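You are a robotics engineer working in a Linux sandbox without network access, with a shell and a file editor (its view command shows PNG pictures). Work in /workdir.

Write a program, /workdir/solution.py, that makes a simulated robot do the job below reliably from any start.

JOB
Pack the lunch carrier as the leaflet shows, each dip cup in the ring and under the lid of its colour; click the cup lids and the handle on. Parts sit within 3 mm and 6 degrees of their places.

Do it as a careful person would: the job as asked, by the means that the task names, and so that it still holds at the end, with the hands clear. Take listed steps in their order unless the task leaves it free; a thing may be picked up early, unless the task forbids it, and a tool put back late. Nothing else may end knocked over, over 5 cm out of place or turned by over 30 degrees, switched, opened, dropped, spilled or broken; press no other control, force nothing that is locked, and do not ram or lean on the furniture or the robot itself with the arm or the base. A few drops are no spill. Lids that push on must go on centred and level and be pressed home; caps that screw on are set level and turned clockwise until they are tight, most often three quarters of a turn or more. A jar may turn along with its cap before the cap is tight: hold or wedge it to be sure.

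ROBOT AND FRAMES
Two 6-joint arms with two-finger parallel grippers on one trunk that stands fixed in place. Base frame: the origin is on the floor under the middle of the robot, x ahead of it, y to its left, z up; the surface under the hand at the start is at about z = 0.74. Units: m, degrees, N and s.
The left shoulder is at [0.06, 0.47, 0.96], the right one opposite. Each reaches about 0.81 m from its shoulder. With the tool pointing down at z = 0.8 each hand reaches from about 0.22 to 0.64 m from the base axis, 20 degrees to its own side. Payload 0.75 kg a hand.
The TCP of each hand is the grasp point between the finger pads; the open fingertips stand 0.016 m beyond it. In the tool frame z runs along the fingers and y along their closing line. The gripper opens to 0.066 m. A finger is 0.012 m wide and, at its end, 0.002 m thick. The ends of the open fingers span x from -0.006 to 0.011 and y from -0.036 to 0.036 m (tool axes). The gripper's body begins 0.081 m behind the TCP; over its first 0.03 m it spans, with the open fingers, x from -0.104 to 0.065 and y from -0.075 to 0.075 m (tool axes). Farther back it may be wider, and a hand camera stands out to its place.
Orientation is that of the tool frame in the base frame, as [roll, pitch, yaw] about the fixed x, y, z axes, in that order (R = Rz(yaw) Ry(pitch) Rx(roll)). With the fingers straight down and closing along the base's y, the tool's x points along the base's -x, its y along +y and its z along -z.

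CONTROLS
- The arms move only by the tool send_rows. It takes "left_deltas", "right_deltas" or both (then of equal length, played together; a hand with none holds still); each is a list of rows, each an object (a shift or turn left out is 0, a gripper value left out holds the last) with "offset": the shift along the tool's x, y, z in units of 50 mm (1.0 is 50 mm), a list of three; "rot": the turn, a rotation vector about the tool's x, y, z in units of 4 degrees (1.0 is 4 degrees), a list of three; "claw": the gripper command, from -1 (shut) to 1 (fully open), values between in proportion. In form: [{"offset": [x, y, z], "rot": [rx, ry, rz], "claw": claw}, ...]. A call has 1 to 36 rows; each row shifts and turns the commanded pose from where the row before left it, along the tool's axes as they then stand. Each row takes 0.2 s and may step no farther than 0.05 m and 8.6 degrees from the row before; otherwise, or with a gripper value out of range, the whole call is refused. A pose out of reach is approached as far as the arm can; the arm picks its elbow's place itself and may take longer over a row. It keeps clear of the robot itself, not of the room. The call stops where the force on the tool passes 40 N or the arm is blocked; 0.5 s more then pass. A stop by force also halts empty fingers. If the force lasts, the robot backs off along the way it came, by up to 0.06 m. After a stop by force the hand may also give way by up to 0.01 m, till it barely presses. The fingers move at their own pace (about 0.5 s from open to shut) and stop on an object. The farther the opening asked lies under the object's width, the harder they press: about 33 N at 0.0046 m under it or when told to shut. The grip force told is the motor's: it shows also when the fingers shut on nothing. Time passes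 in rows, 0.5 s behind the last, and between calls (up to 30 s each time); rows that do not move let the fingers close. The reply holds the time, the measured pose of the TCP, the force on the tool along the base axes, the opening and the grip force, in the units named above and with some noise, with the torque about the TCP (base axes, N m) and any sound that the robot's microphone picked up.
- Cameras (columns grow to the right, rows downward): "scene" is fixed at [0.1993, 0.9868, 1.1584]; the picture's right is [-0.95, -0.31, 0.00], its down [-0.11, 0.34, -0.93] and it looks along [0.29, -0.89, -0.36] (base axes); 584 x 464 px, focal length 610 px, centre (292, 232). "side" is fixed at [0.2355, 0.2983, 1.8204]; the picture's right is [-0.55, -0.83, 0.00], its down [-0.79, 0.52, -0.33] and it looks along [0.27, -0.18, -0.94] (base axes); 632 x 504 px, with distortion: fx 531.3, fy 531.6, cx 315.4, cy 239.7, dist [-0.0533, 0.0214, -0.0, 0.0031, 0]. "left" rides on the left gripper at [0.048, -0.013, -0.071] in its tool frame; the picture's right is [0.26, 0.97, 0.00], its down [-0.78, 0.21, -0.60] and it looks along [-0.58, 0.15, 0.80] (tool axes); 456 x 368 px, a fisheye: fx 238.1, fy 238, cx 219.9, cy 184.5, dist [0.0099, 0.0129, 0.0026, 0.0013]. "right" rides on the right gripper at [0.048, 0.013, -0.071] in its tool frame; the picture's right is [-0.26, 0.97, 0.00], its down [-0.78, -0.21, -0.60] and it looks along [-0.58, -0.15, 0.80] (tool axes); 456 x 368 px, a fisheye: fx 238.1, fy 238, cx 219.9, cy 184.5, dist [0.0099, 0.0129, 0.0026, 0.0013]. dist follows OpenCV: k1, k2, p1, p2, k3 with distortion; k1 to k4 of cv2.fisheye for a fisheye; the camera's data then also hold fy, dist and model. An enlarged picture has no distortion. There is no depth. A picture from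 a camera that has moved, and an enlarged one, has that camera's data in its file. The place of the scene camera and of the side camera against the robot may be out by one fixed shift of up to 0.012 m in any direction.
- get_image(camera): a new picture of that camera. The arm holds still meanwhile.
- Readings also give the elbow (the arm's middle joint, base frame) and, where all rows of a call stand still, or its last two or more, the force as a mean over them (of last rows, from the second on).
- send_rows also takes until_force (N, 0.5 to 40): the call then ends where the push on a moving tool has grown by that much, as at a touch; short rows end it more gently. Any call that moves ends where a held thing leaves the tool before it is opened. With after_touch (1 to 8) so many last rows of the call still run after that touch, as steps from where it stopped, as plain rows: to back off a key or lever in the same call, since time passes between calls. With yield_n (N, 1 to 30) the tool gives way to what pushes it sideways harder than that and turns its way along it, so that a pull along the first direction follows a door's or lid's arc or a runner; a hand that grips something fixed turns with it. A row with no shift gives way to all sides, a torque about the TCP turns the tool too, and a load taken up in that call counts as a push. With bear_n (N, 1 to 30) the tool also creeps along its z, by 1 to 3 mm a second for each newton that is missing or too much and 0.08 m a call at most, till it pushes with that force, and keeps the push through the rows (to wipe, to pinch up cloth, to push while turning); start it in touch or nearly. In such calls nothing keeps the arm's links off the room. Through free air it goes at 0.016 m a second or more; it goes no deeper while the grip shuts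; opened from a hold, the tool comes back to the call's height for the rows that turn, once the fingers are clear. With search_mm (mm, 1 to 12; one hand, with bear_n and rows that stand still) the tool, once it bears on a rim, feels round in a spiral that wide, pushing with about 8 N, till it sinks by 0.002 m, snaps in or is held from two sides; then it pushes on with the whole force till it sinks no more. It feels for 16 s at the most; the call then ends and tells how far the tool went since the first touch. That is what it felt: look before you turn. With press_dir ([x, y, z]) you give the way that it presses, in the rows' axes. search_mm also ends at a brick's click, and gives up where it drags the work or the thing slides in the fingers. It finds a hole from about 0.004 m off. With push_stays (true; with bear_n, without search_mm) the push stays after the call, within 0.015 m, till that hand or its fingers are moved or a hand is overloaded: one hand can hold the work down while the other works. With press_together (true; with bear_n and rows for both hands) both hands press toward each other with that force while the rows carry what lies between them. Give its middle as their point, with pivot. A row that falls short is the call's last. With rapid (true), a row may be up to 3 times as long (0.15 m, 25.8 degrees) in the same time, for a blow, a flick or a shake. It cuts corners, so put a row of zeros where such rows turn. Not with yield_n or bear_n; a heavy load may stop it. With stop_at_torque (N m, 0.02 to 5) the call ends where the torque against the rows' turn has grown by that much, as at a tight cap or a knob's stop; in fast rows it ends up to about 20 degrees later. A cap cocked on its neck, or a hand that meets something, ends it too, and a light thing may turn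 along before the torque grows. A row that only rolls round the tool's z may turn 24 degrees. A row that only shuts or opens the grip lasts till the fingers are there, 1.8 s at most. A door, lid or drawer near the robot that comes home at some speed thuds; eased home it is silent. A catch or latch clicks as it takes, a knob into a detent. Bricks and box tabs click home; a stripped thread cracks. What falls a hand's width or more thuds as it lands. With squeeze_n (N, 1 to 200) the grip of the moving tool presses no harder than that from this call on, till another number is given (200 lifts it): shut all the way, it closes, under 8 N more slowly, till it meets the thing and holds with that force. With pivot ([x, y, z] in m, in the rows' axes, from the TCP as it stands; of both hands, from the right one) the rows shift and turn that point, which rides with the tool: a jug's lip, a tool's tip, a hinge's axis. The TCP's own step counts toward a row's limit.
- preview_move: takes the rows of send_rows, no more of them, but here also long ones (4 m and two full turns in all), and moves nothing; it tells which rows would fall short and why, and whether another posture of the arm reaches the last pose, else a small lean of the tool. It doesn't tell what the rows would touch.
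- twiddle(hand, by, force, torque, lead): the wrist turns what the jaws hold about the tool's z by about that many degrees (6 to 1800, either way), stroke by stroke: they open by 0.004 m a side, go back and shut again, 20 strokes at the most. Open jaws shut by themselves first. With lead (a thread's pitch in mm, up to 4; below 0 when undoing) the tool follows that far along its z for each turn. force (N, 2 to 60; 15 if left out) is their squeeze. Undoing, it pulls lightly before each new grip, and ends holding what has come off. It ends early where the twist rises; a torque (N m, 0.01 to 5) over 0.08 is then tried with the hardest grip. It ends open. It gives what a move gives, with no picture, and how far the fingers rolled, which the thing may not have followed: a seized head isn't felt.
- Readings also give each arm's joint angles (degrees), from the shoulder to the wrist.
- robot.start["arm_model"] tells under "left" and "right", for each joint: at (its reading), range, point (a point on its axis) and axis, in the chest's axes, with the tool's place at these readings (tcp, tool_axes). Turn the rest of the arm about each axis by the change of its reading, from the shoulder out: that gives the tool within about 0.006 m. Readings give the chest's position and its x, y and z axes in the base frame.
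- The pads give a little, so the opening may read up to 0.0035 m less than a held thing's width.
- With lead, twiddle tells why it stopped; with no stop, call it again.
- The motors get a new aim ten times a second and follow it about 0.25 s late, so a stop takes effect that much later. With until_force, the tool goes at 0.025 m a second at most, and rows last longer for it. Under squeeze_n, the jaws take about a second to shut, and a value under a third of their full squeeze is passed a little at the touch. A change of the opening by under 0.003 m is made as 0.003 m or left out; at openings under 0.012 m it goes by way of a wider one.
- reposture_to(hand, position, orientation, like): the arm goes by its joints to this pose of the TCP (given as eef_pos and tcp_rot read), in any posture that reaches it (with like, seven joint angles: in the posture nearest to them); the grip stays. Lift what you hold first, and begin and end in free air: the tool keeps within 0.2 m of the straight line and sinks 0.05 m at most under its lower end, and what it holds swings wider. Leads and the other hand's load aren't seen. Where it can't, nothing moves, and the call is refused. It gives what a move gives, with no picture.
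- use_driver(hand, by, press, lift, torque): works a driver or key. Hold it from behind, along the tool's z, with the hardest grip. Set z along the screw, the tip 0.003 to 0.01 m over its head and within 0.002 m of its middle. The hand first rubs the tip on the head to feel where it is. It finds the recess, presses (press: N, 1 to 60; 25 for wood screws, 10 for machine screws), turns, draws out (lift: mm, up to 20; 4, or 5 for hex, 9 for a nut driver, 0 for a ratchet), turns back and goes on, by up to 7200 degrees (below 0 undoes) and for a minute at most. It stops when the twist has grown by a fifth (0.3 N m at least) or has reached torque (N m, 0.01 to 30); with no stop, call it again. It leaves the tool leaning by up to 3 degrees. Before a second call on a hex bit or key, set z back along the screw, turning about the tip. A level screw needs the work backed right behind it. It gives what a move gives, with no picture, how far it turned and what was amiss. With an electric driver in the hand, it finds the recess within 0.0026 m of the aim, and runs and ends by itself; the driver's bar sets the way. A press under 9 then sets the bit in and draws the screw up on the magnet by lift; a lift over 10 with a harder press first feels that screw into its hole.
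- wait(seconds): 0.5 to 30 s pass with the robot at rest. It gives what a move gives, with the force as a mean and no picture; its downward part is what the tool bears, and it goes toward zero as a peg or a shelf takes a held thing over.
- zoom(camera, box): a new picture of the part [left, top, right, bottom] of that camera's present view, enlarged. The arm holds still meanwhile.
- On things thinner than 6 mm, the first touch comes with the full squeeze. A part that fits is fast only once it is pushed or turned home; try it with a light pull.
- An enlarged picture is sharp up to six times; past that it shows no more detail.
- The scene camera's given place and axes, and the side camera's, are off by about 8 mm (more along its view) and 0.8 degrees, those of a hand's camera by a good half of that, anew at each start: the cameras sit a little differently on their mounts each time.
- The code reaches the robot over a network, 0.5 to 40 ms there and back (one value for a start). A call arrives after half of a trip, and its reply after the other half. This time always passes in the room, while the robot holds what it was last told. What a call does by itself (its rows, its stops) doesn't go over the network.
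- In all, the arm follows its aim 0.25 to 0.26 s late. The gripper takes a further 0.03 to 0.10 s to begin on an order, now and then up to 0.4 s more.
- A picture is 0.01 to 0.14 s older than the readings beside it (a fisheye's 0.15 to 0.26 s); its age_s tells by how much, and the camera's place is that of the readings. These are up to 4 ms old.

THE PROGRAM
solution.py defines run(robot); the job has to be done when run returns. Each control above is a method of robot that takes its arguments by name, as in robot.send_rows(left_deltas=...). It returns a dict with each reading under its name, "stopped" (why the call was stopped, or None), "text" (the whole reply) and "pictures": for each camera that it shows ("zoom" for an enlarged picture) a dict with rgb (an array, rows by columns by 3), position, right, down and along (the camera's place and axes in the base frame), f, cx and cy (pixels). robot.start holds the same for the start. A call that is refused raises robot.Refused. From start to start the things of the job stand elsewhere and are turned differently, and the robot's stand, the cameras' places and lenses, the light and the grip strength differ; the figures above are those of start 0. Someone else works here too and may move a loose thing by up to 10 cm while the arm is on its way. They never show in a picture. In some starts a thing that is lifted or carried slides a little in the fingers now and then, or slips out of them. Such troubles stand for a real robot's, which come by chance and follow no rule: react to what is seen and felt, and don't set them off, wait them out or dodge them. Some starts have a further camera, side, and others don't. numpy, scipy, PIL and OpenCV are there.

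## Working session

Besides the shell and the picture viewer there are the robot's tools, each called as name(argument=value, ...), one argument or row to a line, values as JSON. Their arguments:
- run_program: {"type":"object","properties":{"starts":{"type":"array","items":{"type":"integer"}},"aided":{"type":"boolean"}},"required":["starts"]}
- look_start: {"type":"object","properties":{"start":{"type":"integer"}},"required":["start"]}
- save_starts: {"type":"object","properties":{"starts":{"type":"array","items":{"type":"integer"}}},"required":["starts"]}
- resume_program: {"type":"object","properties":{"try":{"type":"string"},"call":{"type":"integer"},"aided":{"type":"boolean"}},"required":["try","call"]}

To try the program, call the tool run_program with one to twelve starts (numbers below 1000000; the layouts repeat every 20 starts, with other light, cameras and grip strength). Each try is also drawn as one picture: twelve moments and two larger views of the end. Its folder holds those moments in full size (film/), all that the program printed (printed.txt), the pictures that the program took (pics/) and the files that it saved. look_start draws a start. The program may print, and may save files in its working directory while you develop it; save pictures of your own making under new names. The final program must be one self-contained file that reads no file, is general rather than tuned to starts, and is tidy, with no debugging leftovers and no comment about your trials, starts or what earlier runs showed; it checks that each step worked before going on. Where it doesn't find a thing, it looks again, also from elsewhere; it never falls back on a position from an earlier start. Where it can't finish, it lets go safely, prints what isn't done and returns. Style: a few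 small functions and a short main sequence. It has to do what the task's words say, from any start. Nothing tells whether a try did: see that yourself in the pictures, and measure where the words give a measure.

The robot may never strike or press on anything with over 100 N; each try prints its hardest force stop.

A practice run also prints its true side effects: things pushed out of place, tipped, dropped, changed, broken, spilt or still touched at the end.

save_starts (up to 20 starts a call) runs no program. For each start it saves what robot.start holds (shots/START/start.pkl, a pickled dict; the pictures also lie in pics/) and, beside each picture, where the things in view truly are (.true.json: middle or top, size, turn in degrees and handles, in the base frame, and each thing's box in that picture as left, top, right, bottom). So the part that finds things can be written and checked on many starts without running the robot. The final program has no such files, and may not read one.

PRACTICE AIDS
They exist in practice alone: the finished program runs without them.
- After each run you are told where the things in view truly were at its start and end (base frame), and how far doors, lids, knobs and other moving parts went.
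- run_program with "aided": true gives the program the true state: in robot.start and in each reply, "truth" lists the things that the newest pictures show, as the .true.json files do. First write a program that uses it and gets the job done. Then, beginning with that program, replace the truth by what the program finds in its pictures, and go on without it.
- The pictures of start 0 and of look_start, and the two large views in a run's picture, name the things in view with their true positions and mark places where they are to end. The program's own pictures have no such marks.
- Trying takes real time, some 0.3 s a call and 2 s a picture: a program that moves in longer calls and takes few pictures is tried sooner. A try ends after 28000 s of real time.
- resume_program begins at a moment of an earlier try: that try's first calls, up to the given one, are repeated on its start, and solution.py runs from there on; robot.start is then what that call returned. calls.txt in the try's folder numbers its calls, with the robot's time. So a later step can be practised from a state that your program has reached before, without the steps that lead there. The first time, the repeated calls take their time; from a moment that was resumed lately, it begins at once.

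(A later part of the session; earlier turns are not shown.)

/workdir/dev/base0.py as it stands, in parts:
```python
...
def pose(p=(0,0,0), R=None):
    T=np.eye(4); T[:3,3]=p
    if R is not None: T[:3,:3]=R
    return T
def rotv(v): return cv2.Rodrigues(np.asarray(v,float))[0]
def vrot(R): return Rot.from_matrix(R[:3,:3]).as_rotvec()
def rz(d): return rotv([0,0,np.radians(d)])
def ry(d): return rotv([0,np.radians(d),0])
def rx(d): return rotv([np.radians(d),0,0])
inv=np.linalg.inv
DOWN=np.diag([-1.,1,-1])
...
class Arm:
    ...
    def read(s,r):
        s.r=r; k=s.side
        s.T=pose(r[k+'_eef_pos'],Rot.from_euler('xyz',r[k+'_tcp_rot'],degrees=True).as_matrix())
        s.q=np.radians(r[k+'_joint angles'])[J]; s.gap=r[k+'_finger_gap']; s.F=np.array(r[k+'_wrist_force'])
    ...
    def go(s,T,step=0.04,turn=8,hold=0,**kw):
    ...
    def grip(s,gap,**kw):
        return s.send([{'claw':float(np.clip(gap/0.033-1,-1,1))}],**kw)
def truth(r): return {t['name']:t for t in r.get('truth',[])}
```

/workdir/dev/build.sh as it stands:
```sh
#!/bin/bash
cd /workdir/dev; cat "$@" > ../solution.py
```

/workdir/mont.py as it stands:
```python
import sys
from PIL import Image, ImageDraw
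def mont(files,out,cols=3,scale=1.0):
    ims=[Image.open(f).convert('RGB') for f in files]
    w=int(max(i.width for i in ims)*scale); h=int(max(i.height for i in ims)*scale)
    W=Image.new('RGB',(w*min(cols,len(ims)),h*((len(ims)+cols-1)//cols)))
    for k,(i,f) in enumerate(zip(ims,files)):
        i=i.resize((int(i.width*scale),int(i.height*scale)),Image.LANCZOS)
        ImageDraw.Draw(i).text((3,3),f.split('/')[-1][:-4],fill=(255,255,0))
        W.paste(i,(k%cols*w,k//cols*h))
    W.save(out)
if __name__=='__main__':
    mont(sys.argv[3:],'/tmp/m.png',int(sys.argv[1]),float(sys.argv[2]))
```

View /tmp/m.png

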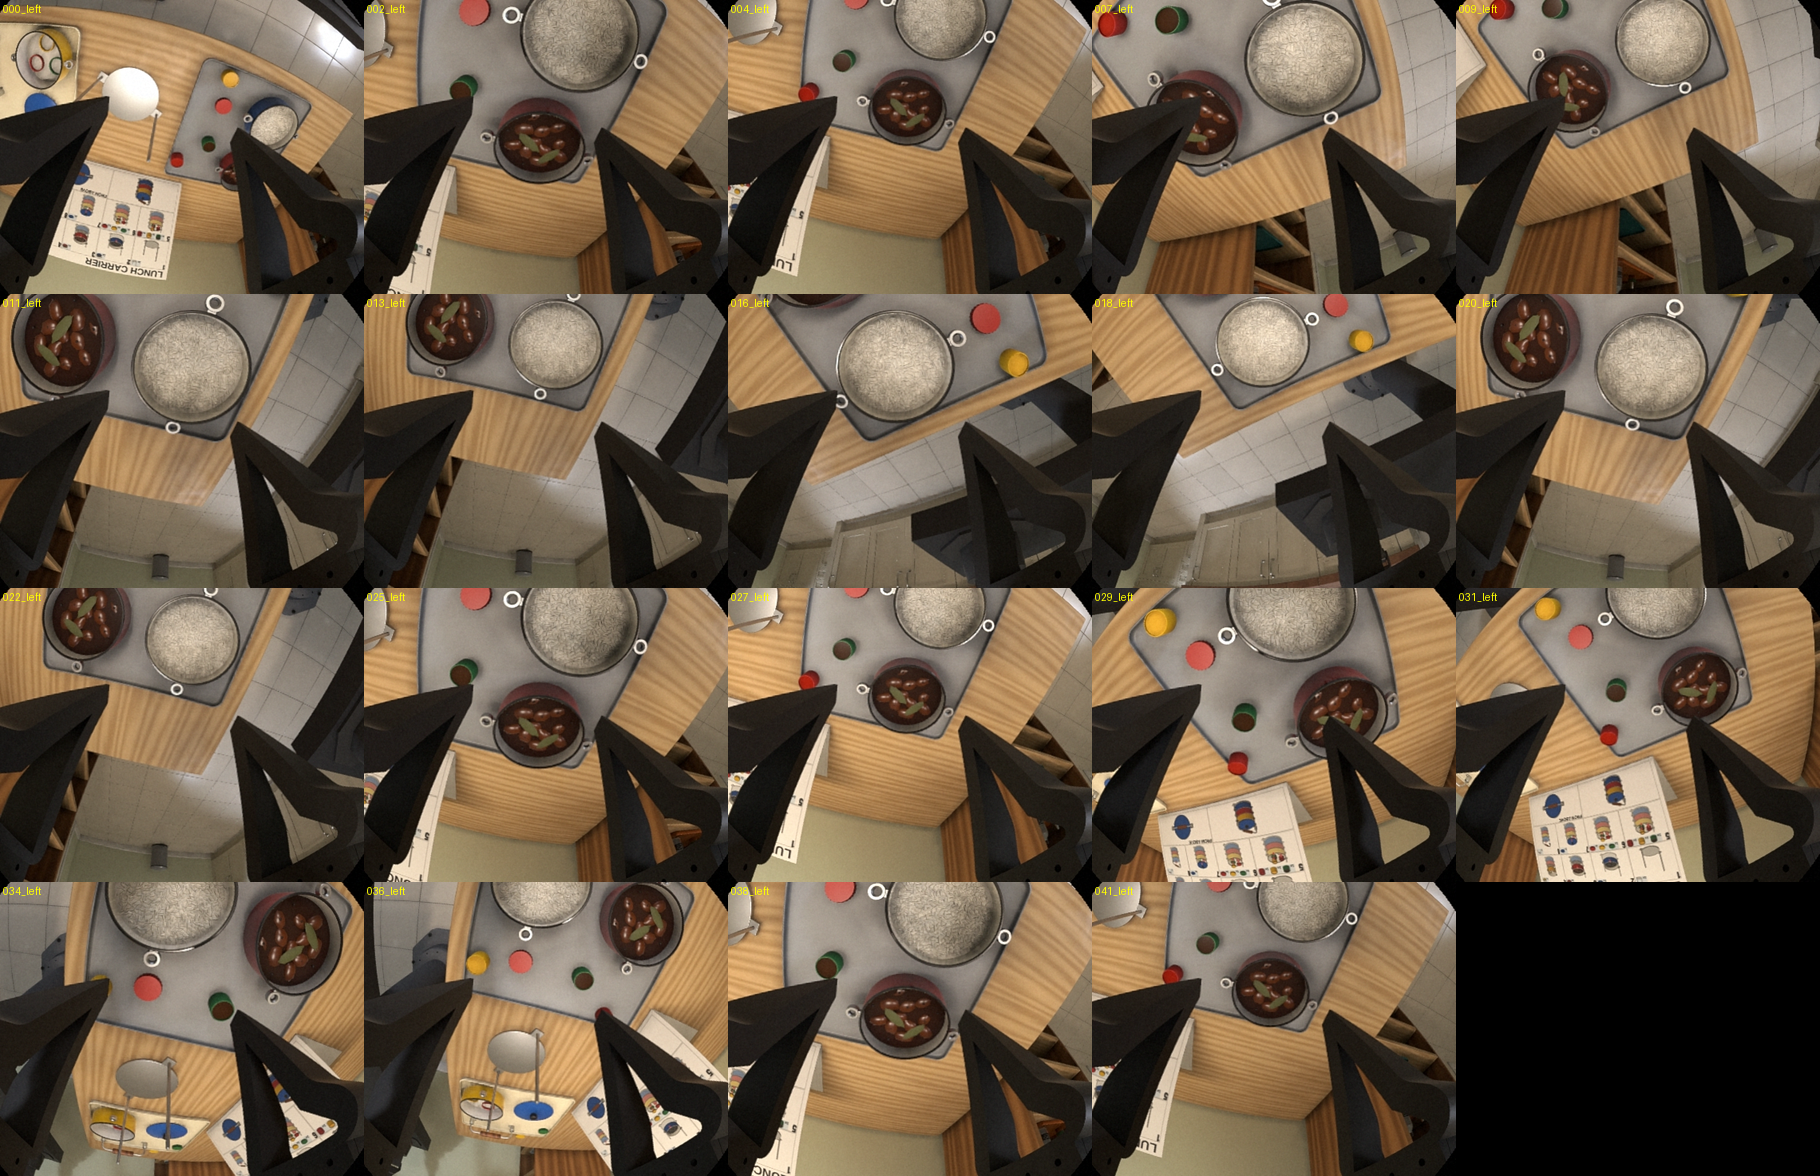

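```bash
cd /workdir/dev; cat > view0.py <<'E'
class View:
    def __init__(s,p):
        s.p=p; s.rgb=np.asarray(p['rgb']); s.T=pose(p['position'],Rot.from_matrix(np.array([p['right'],p['down'],p['along']]).T).as_matrix())
        s.f=np.array([p['f'],p.get('fy',p['f'])]); s.c=np.array([p['cx'],p['cy']]); s.k=p.get('dist'); s.model=p.get('model')
    def project(s,P):
        Q=(np.asarray(P)-s.T[:3,3])@s.T[:3,:3]
        r=np.hypot(Q[...,0],Q[...,1])+1e-12
        if s.model=='fisheye':
            t=np.arctan2(r,Q[...,2]); k=s.k; t2=t*t
            g=t*(1+t2*(k[0]+t2*(k[1]+t2*(k[2]+t2*k[3]))))/r
        else:
            g=1/np.maximum(Q[...,2],1e-6)
            if s.model=='radial':
                r2=(r*g)**2; g=g*(1+s.k[0]*r2+s.k[1]*r2*r2)
        return Q[...,:2]*g[...,None]*s.f+s.c
def aim(cam_in_tool,eye,target,up=(0,0,1)):
    """tool pose that puts the camera at eye looking at target, picture-down toward 'up' (fingers above)"""
    z=np.subtract(target,eye); z/=np.linalg.norm(z); x=np.cross(up,z); x/=np.linalg.norm(x)
    return pose(eye,np.array([x,np.cross(z,x),z]).T)@inv(cam_in_tool)
E
cat > e2.py <<'E'
def run(robot):
    log=[]; L=Arm(robot,'left',log); R=Arm(robot,'right',log); pics=[]
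    tr=truth(robot.start)
    for a in (L,R):
        a.view=View(robot.start['pictures'][a.side]); a.cam=inv(a.T)@a.view.T
    def snap(a,tag,P=None,rad=None,cam=None):
        if P is None: r=robot.get_image(camera=cam or a.side)
        else:
            v=a.view; v.T=a.T@a.cam
            if cam: v=View(robot.start['pictures'][cam])
            u=v.project(P); h=rad/np.linalg.norm(P-v.T[:3,3])*v.f[0]
            H,W=v.rgb.shape[:2]
            r=robot.zoom(camera=cam or a.side,box=[int(max(0,u[0]-h)),int(max(0,u[1]-h)),int(min(W,u[0]+h)),int(min(H,u[1]+h))])
        p=list(r['pictures'].values())[0]
        pics.append(dict(tag=tag,pic=p,T=a.T.copy(),q=a.q.copy(),gap=a.gap,side=a.side,truth=truth(r)))
    C=lambda n:np.array(tr[n]['centre'])
    # gripper from outside
    L.go(pose([0.40,0.10,1.05],DOWN),hold=2)
    R.go(pose([0.36,-0.12,1.10],rx(65)@rz(90)@DOWN),hold=2)
    for yaw in (0,90):
        L.go(pose([0.40,0.10,1.05],rz(yaw)@DOWN),hold=2)
        for g in (0.066,0.0):
            L.grip(g); L.go(L.cmd,hold=1)
            snap(R,f'grip{yaw}_{g}'); snap(L,f'sgrip{yaw}_{g}',L.T[:3,3]+[0,0,0.08],0.15,'scene')
    L.grip(0.066)
    R.go(pose([0.36,-0.2,1.0],DOWN))
    L.go(pose([0.40,0.3,1.0],DOWN))
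    for a,n,rad,h in ((R,'yellow dip tin',0.095,0.10),(R,'carrier lid',0.085,0.10),(R,'green cup lid',0.04,0.06),(R,'carrier handle',0.1,0.1),
                    (L,'blue rice tin',0.095,0.1),(L,'red adobo tin',0.095,0.1),(L,'green dip cup',0.04,0.07),(L,'yellow dip cup',0.04,0.07),(L,'red cup lid',0.04,0.08),(L,'carrier frame',0.12,0.16)):
        c=C(n); sh=np.array([0.06,0.47*(1 if a is L else -1),0]); d=c-sh; az=np.degrees(np.arctan2(d[1],d[0]))
        for tilt,back in ((0,0.02),(25,0.08)):
            Rz=rz(az)
            a.go(pose(c+Rz@[-back,0,h],Rz@ry(-tilt)@DOWN),hold=2); snap(a,n+str(tilt),c,rad)
        T=a.cmd.copy(); T[2,3]=1.0; a.go(T)
    pickle.dump(dict(log=log,pics=pics,model=robot.start['arm_model']),open('data.pkl','wb'))
E
./build.sh base0.py view0.py e2.py
```

```text
(no output)
```

run_program(
  starts=[3],
  aided=true,
)

```text
start 3: the program ran to its end; ended at 80 s after 73 calls; force stops 0; side effects: none; picture: runs/006_start3/film.png
truly, at the start (base frame, m): carrier frame middle [0.397, 0.097, 0.824], turned -55.0 degrees; blue rice tin middle [0.35, 0.43, 0.769], turned -90.0 degrees; red adobo tin middle [0.51, 0.43, 0.769], turned -90.0 degrees; yellow dip tin middle [0.335, -0.166, 0.769], turned 87.0 degrees; red dip cup middle [0.56, 0.29, 0.757], turned 3.0 degrees; yellow dip cup middle [0.287, 0.267, 0.757], turned -143.0 degrees; green dip cup middle [0.465, 0.285, 0.757], turned -90.0 degrees; carrier lid middle [0.52, -0.106, 0.759], turned -83.0 degrees; red cup lid middle [0.397, 0.285, 0.749], turned -90.0 degrees; yellow cup lid middle [0.435, -0.377, 0.745], turned -77.0 degrees; green cup lid middle [0.568, -0.298, 0.749], turned -79.0 degrees; carrier handle middle [0.375, -0.29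, 0.775], turned 0.0 degrees; carrier lid tray middle [0.43, -0.19, 0.748], turned -90.0 degrees; rice and adobo tray middle [0.43, 0.38, 0.746], turned -90.0 degrees; lunch carrier leaflet middle [0.716, 0.064, 0.873], turned -89.0 degrees
truly, at the end (base frame, m): carrier frame middle [0.397, 0.097, 0.824], turned -55.0 degrees; blue rice tin middle [0.35, 0.43, 0.769], turned -90.0 degrees; red adobo tin middle [0.51, 0.43, 0.769], turned -90.0 degrees; yellow dip tin middle [0.335, -0.166, 0.769], turned 87.0 degrees; red dip cup middle [0.56, 0.29, 0.757], turned 3.0 degrees; yellow dip cup middle [0.287, 0.267, 0.757], turned -143.0 degrees; green dip cup middle [0.465, 0.285, 0.757], turned -90.0 degrees; carrier lid middle [0.52, -0.106, 0.759], turned -83.0 degrees; red cup lid middle [0.397, 0.285, 0.749], turned -90.0 degrees; yellow cup lid middle [0.435, -0.377, 0.745], turned -77.0 degrees; green cup lid middle [0.568, -0.298, 0.749], turned -79.0 degrees; carrier handle middle [0.375, -0.29, 0.775], turned 0.0 degrees; carrier lid tray middle [0.43, -0.19, 0.748], turned -90.0 degrees; rice and adobo tray middle [0.43, 0.38, 0.746], turned -90.0 degrees; lunch carrier leaflet middle [0.716, 0.064, 0.873], turned -89.0 degrees
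```

```bash
cd /workdir; d=$(ls -d runs/* | tail -1); cat $d/printed.txt; python3 mont.py 4 0.85 $(ls $d/pics/*.png | grep -v 000_ | head -8); cp /tmp/m.png /tmp/m1.png;  python3 mont.py 5 0.85 $(ls $d/pics/*.png | grep -v 000_ | tail -n +9)
```

```text
(no output)
```

View /tmp/m1.png

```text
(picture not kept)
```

View /tmp/m.png

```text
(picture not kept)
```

```bash
cd /workdir/dev
cat > fit0.py <<'E'
def unit(v): return v/(np.linalg.norm(v,axis=-1,keepdims=True)+1e-12)
def apply(T,P): return np.asarray(P)@T[:3,:3].T+T[:3,3]
def circle(r,z,n,at=(0,0)):
    a=(np.arange(n)+.5)*2*np.pi/n; o=np.c_[np.cos(a),np.sin(a),0*a]
    return o*r+[at[0],at[1],z], np.c_[-o[:,1],o[:,0],0*a], o
def line(a,b,n):
    P=np.linspace(a,b,n); return P,np.tile(unit(P[-1]-P[0]),(n,1))
def tube(P,D,r,eye,kind):
    o=unit(np.cross(D,P-eye)); return [(P+r*o,D,o,kind),(P-r*o,D,-o,kind)]
def tin(eye,d=dict(R=.0626,z=.0486,t=.0014,ex=.076,er=.0095,ez=.04,eh=.009)):
    P,D,o=circle(d['R'],d['z'],100)
    out=tube(P,D,d['t'],eye,'dark')
    for s in(-1,1):
        P,D,o=circle(d['er'],d['ez'],24,(s*d['ex'],0)); k=o[:,0]*s>-.6
        out.append((P[k],D[k],o[k],'any'))
    return out
def features(v):
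    if not hasattr(v,'F'):
        im=cv2.GaussianBlur(v.rgb.astype(np.float32),(0,0),0.8)
        v.F={'any':np.log(im+20),'dark':-np.log(im.max(2)+20)[...,None]*1.7}
    return v.F
def edges(v,pieces,T,L):
    F=features(v); s=np.arange(-L,L+1,dtype=np.float32); out=[]
    for P,D,O,kind in pieces:
        W=apply(T,P); u=v.project(W)
        t=unit(v.project(apply(T,P+D*1e-4))-u); n=np.c_[t[:,1],-t[:,0]]
        n*=np.sign(((v.project(apply(T,P+O*1e-4))-u)*n).sum(1))[:,None]
        def samp(k):
            m=(u[:,None]+n[:,None]*s[None,:,None]+k*t[:,None]-v.off).astype(np.float32)
            return cv2.remap(F[kind],m[...,0],m[...,1],cv2.INTER_LINEAR,borderMode=cv2.BORDER_CONSTANT,borderValue=[np.nan]*4).reshape(len(u),len(s),-1)
        a,b,c=samp(-1.5),samp(0),samp(1.5)
        g=np.gradient((a+b+c)/3,axis=1); h=np.linalg.norm(c-a,axis=2)/3
        g=np.linalg.norm(g,axis=2) if kind=='any' else -g[...,0]
        g=np.nan_to_num(g); h=np.nan_to_num(h)
        l,m,r=g[:,:-2],g[:,1:-1],g[:,2:]
        w=(m>l)*(m>=r)*(m>0)*m*m/(m*m+.05**2+(2.5*h[:,1:-1])**2)
        out.append((P,n,u,s[1:-1]+np.clip(.5*(l-r)/np.minimum(l-2*m+r,-1e-9),-.5,.5),w,np.isfinite(b[:,L,0])))
    return [np.concatenate(x) for x in zip(*out)]
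def fit(v,shape,T,start,sp=0.02,sr=5,end=0.7,about=None):
    T0=T.copy(); T=T.copy(); sig=start
    pr=1/np.r_[np.broadcast_to(sp,3),np.radians(np.broadcast_to(sr,3))]**2
    for it in range(40):
        P,n,u,s,w,ok=edges(v,shape(apply(inv(T),v.T[:3,3])),T,int(3*sig+3))
        W=apply(T,P); c=T[:3,3] if about is None else about
        G=np.stack([((v.project(W+e*1e-5)-u)*n).sum(1)/1e-5 for e in np.eye(3)],1)
        Jm=np.c_[G,np.cross(W-c,G)]; x=np.zeros(6)
        E=T@inv(T0); x0=np.r_[apply(E,c)-c,vrot(E)]
        for _ in range(3):
            p=w*np.exp(-.5*((s-(Jm@x)[:,None])/sig)**2); tot=p.sum(1); q=tot/(tot+.15)
            tg=(p*s).sum(1)/(tot+1e-12); k=q/(sig**2*4)
            H=(Jm.T*k)@Jm+np.diag(pr); x=np.linalg.solve(H,Jm.T@(k*tg)-pr*x0)
        R=rotv(x[3:]); T=pose(c+x[:3]-R@c,R)@T
        if sig<=end: break
        sig=max(end,sig*.8)
    return T,dict(q=q[ok].mean() if ok.any() else 0,n=ok.sum(),cov=inv(H),u=u,inl=q,res=np.sqrt((q*(tg-Jm@x)**2).sum()/(q.sum()+1e-9)))
View.off=0.0
def draw(v,items,scale=2):
    im=cv2.resize(v.rgb,None,fx=scale,fy=scale,interpolation=cv2.INTER_CUBIC).copy()
    for shape,T in items:
        for P,D,O,k in shape(apply(inv(T),v.T[:3,3])):
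            for u in v.project(apply(T,P)):
                if np.abs(u).max()<5000: cv2.circle(im,tuple(np.round(((u-v.off+.5)*scale-.5)*8).astype(int).tolist()),9,(0,255,0) if k=='any' else (255,0,255),-1,cv2.LINE_AA,3)
    return im
def search(v,shape,poses,span,step=2,blur=1.5):
    F=features(v); best=(-1,None,None)
    sh=np.stack(np.meshgrid(*[np.arange(-span,span+1,step)]*2),-1).reshape(-1,2)
    Gr={k:[cv2.Sobel(cv2.GaussianBlur(f,(0,0),blur),cv2.CV_32F,*d,scale=1/8).reshape(*f.shape[:2],-1) for d in((1,0),(0,1))] for k,f in F.items()}
    H,Wd=v.rgb.shape[:2]
    for T in poses:
        sc=np.zeros(len(sh)); N=0
        for P,D,O,kind in shape(apply(inv(T),v.T[:3,3])):
            u=v.project(apply(T,P)); t=unit(v.project(apply(T,P+D*1e-4))-u); n=np.c_[t[:,1],-t[:,0]]
            n*=np.sign(((v.project(apply(T,P+O*1e-4))-u)*n).sum(1))[:,None]
            m=np.round(u[None]+sh[:,None]).astype(int); ok=(m>=0).all(2)&(m<[Wd,H]).all(2); m[~ok]=0
            gx,gy=[g[m[...,1],m[...,0]] for g in Gr[kind]]
            a=gx*n[:,:1]+gy*n[:,1:]; h=np.linalg.norm(gx*t[:,:1]+gy*t[:,1:],axis=2)
            a=np.linalg.norm(a,axis=2) if kind=='any' else np.maximum(-a[...,0],0)
            sc+=(ok*a*a/(a*a+.03**2+(2.5*h)**2)).sum(1); N+=len(u)
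        i=sc.argmax()
        if sc[i]/N>best[0]: best=(sc[i]/N,T,sh[i])
    sc,T,d=best; c=T[:3,3]; u=v.project(c); A=np.stack([(v.project(c+e*1e-4)-u)/1e-4 for e in np.eye(3)],1)
    return pose(np.linalg.pinv(A)@d)@T,sc
E
cat > /tmp/a.py <<'E'
exec(''.join(open('/workdir/dev/'+f).read() for f in('base0.py','view0.py','fit0.py')))
np.set_printoptions(precision=1,suppress=True,linewidth=200)
from PIL import Image
res=[]
for s in (0,1,7):
    D=pickle.load(open(f'runs/005_start{s}/data.pkl','rb'))
    for i,p in enumerate(D['pics'][:18]):
        v=View(p['pic']); tr=p['truth']
        Ts=[pose([*tr[n]['centre'][:2],.744],rz(tr[n]['yaw'])) for n in('blue rice tin','red adobo tin')]
        rel=inv(Ts[0])@Ts[1]
        def both(eye):
            return tin(eye)+[(apply(rel,P),Dd@rel[:3,:3].T,O@rel[:3,:3].T,k) for P,Dd,O,k in tin(apply(inv(rel),eye))]
        T,sc=search(v,both,[Ts[0]],30)
        T,info=fit(v,both,T,3)
        C=Ts[0]@inv(T)
        Tt=C@p['T']
        print(s,p['tag'],'q %.2f'%info['q'],'res %.2f'%info['res'],'dp',(Tt[:3,3]-p['T'][:3,3])*1e3,'dr',np.degrees(vrot(C)),'tool',np.degrees(vrot(inv(p['T'])@Tt)), (inv(p['T'])@Tt)[:3,3]*1e3)
        res.append((s,p['q'],p['T'],Tt,info['q']))
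        if s==0 and i in(2,4,6,12): Image.fromarray(draw(v,[(both,T)])).save(f'/tmp/o{i}.png')
pickle.dump(res,open('/tmp/res.pkl','wb'))
E
cd /workdir; python3 /tmp/a.py; python3 mont.py 2 1 /tmp/o{2,4,6,12}.png
```

```text
0 yaw0z0.93 q 0.73 res 0.45 dp [ 1.   3.  -2.8] dr [ 0.6 -1.9  1.5] tool [-0.6 -2.  -1.4] [-1.   3.   2.7]
0 yaw0z1.0 q 0.66 res 0.53 dp [-0.4  1.8 -3.8] dr [ 1.  -2.3  1.5] tool [-1.  -2.3 -1.5] [0.4 1.8 3.8]
0 yaw45z0.93 q 0.67 res 0.44 dp [-0.7  2.9 -3.4] dr [ 1.1 -1.8  1.4] tool [ 0.5 -2.  -1.4] [-1.7  2.5  3.4]
0 yaw45z1.0 q 0.64 res 0.50 dp [-2.5  4.5 -3.8] dr [ 0.7 -2.1  1.4] tool [ 1.  -1.9 -1.4] [-1.6  5.   3.8]
0 yaw90z0.93 q 0.72 res 0.42 dp [-2.6  4.3 -2.8] dr [-0.  -1.7  1.4] tool [ 1.7  0.1 -1.4] [-4.4  2.6  2.8]
0 yaw90z1.0 q 0.70 res 0.48 dp [-3.6 10.5 -3.9] dr [-1.3 -1.8  1.5] tool [ 1.8  1.3 -1.5] [-10.5   3.5   3.8]
0 yaw135z0.93 q 0.71 res 0.50 dp [-2.1  3.  -2.7] dr [-0.5 -1.4  1.4] tool [ 0.6  1.4 -1.4] [-3.6 -0.7  2.7]
0 yaw135z1.0 q 0.61 res 0.50 dp [-13.5  -2.9  -4.3] dr [ 1.9 -4.5 -2.1] tool [4.6 1.8 2.1] [-7.4 11.5  4.7]
0 yaw90z0.93 q 0.73 res 0.44 dp [-2.7  5.4 -2.8] dr [-0.3 -1.6  1.5] tool [ 1.7  0.3 -1.5] [-5.4  2.7  2.7]
0 yaw90z1.0 q 0.70 res 0.47 dp [-3.3  9.5 -3.8] dr [-1.1 -1.7  1.6] tool [ 1.7  1.1 -1.5] [-9.6  3.2  3.8]
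0 yaw0z0.93 q 0.73 res 0.44 dp [ 1.3  3.1 -2.5] dr [ 0.5 -1.9  1.5] tool [-0.5 -1.9 -1.4] [-1.3  3.1  2.5]
0 yaw0z1.0 q 0.66 res 0.52 dp [-0.4  2.4 -3.4] dr [ 0.9 -2.3  1.5] tool [-0.9 -2.3 -1.5] [0.4 2.4 3.3]
0 yaw-45z0.93 q 0.64 res 0.51 dp [ 3.6  1.1 -1.9] dr [ 0.7 -1.6  1.4] tool [-1.6 -0.7 -1.4] [-1.8  3.4  1.8]
0 yaw-45z1.0 q 0.68 res 0.45 dp [ 3.2  0.7 -2. ] dr [ 0.6 -1.6  1.4] tool [-1.5 -0.8 -1.4] [-1.8  2.8  1.9]
0 yaw-90z0.93 q 0.71 res 0.42 dp [ 2.6 -1.6 -3.3] dr [ 0.3 -2.   1.5] tool [-2.   0.3 -1.5] [-1.6  2.6  3.3]
0 yaw-90z1.0 q 0.70 res 0.38 dp [ 1.4 -2.  -4.6] dr [ 0.5 -2.2  1.5] tool [-2.2  0.4 -1.5] [-2.   1.5  4.5]
0 yaw0z0.93 q 0.73 res 0.47 dp [ 1.5  2.6 -2.6] dr [ 0.7 -1.9  1.3] tool [-0.7 -1.9 -1.3] [-1.5  2.7  2.6]
0 yaw0z1.0 q 0.67 res 0.52 dp [-0.1  2.5 -3.3] dr [ 0.8 -2.2  1.5] tool [-0.8 -2.2 -1.5] [0.1 2.5 3.2]
1 yaw0z0.93 q 0.68 res 0.54 dp [5.8 0.6 4.1] dr [-0.4 -1.2  0.1] tool [ 0.4 -1.2 -0.1] [-5.8  0.6 -4.1]
1 yaw0z1.0 q 0.64 res 0.56 dp [ 2.1 -0.3  2.3] dr [-0.3 -2.1  0. ] tool [ 0.3 -2.1  0. ] [-2.1 -0.3 -2.3]
1 yaw45z0.93 q 0.62 res 0.47 dp [2.8 4.  3.6] dr [-0.3 -1.3  0.1] tool [ 1.1 -0.7 -0.1] [-4.7  1.  -3.7]
1 yaw45z1.0 q 0.60 res 0.51 dp [-0.6  4.4  2.4] dr [-0.6 -2.  -0. ] tool [ 1.8 -1.   0.1] [-2.6  3.6 -2.4]
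1 yaw90z0.93 q 0.60 res 0.48 dp [-2.6  7.1  3.6] dr [-1.5 -1.6  0.2] tool [ 1.6  1.5 -0.2] [-7.   2.7 -3.6]
1 yaw90z1.0 q 0.66 res 0.51 dp [-4.7 11.7  2. ] dr [-2.5 -2.   0. ] tool [2.  2.5 0.1] [-11.7   4.8  -2.1]
1 yaw135z0.93 q 0.65 res 0.49 dp [-5.1  3.9  3.4] dr [-1.6 -1.3  0.1] tool [-0.2  2.  -0.1] [-6.3  0.8 -3.5]
1 yaw135z1.0 q 0.58 res 0.54 dp [-17.7  -4.7   1.4] dr [ 1.3 -4.7 -3.9] tool [4.3 2.3 3.9] [-9.2 15.8 -0.9]
1 yaw90z0.93 q 0.61 res 0.48 dp [-3.1  7.6  3.5] dr [-1.6 -1.6  0.2] tool [ 1.7  1.6 -0.2] [-7.5  3.  -3.7]
1 yaw90z1.0 q 0.67 res 0.51 dp [-4.6 12.4  2. ] dr [-2.6 -2.1  0.1] tool [2.1 2.6 0. ] [-12.4   4.7  -2. ]
1 yaw0z0.93 q 0.68 res 0.52 dp [5.  0.3 3.9] dr [-0.3 -1.   0.2] tool [ 0.3 -1.  -0.2] [-5.   0.3 -3.9]
1 yaw0z1.0 q 0.63 res 0.55 dp [2.4 1.  2.8] dr [-0.6 -1.9 -0. ] tool [ 0.7 -1.9  0. ] [-2.4  1.  -2.8]
1 yaw-45z0.93 q 0.61 res 0.46 dp [ 6.5 -5.2  4.1] dr [-0.2 -0.8  0.1] tool [-0.4 -0.7 -0.1] [-8.3  0.9 -4.1]
1 yaw-45z1.0 q 0.61 res 0.52 dp [ 2.9 -4.9  2.4] dr [-0.5 -1.7 -0.1] tool [-0.9 -1.6  0.1] [-5.5 -1.4 -2.4]
1 yaw-90z0.93 q 0.69 res 0.39 dp [ 2.6 -8.7  3.8] dr [-0.  -1.3  0.5] tool [-1.3 -0.  -0.5] [-8.7  2.5 -3.8]
1 yaw-90z1.0 q 0.68 res 0.46 dp [-0.4 -8.9  1.3] dr [-0.5 -1.8 -0.1] tool [-1.8 -0.5  0.1] [-9.  -0.5 -1.2]
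1 yaw0z0.93 q 0.69 res 0.50 dp [ 6.  -0.2  3.8] dr [-0.2 -1.2  0.1] tool [ 0.2 -1.2 -0.1] [-6.  -0.2 -3.8]
1 yaw0z1.0 q 0.63 res 0.55 dp [2.4 0.8 3.1] dr [-0.7 -1.9 -0. ] tool [ 0.7 -1.9  0. ] [-2.4  0.8 -3.2]
7 yaw0z0.93 q 0.73 res 0.44 dp [-5.3 -0.8  2.7] dr [-0.1  2.5 -0.5] tool [0.1 2.5 0.4] [ 5.3 -0.8 -2.8]
7 yaw0z1.0 q 0.68 res 0.50 dp [-6.7 -2.4  2. ] dr [ 0.2  2.2 -0.8] tool [-0.2  2.3  0.8] [ 6.6 -2.5 -2. ]
7 yaw45z0.93 q 0.65 res 0.45 dp [-2.8 -3.   2.3] dr [-0.7  2.7 -0.4] tool [-1.4  2.4  0.4] [ 4.1 -0.1 -2.2]
7 yaw45z1.0 q 0.65 res 0.49 dp [-4.3 -3.3  1.9] dr [-0.8  2.3 -0.7] tool [-1.   2.2  0.7] [ 5.4  0.7 -1.7]
7 yaw90z0.93 q 0.72 res 0.45 dp [ 1.  -2.7  2.7] dr [-1.4  2.7 -0.5] tool [-2.7  1.4  0.5] [ 2.7 -1.  -2.7]
7 yaw90z1.0 q 0.72 res 0.47 dp [0.  2.8 1.8] dr [-3.   2.5 -0.7] tool [-2.5  3.   0.8] [-2.7  0.  -1.8]
7 yaw135z0.93 q 0.73 res 0.49 dp [5.2 1.7 2.5] dr [-2.1  3.1 -0.4] tool [-3.7 -0.7  0.4] [ 2.5 -4.8 -2.6]
7 yaw135z1.0 q 0.67 res 0.48 dp [-7.  -3.   1.9] dr [-0.3 -0.3 -4.1] tool [-0.   0.3  4.1] [-2.9  7.1 -1.7]
7 yaw90z0.93 q 0.73 res 0.45 dp [-0.6 -1.8  2.8] dr [-1.4  3.1 -0.2] tool [-3.1  1.4  0.1] [ 1.8  0.5 -2.8]
7 yaw90z1.0 q 0.71 res 0.48 dp [-0.2  2.8  1.7] dr [-3.   2.4 -0.7] tool [-2.4  3.   0.7] [-2.7  0.3 -1.8]
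7 yaw0z0.93 q 0.75 res 0.44 dp [-5.3 -0.4  2.8] dr [-0.2  2.6 -0.4] tool [0.2 2.6 0.4] [ 5.3 -0.4 -2.8]
7 yaw0z1.0 q 0.69 res 0.51 dp [-6.5 -0.   2.3] dr [-0.5  2.3 -0.8] tool [0.5 2.3 0.8] [ 6.5 -0.  -2.3]
7 yaw-45z0.93 q 0.65 res 0.50 dp [-4.3  4.   3.2] dr [-0.3  2.8 -0.5] tool [2.2 1.7 0.5] [ 5.9 -0.2 -3.2]
7 yaw-45z1.0 q 0.68 res 0.44 dp [-3.9  5.7  4.1] dr [-0.7  2.8 -0.9] tool [2.5 1.5 0.8] [ 6.8  1.2 -4.1]
7 yaw-90z0.93 q 0.72 res 0.43 dp [-1.6  5.4  1.8] dr [-0.3  2.4 -0.3] tool [ 2.5 -0.3  0.3] [ 5.4 -1.6 -1.8]
7 yaw-90z1.0 q 0.72 res 0.38 dp [-2.5  8.   1.2] dr [-0.7  2.2 -0.6] tool [ 2.2 -0.6  0.6] [ 8.  -2.6 -1.1]
7 yaw0z0.93 q 0.73 res 0.45 dp [-5.4 -0.9  3.3] dr [-0.4  2.6 -0.5] tool [0.4 2.6 0.4] [ 5.4 -0.9 -3.3]
7 yaw0z1.0 q 0.69 res 0.50 dp [-6.5 -1.4  2.2] dr [-0.1  2.2 -0.8] tool [0.1 2.2 0.8] [ 6.5 -1.4 -2.2]
```

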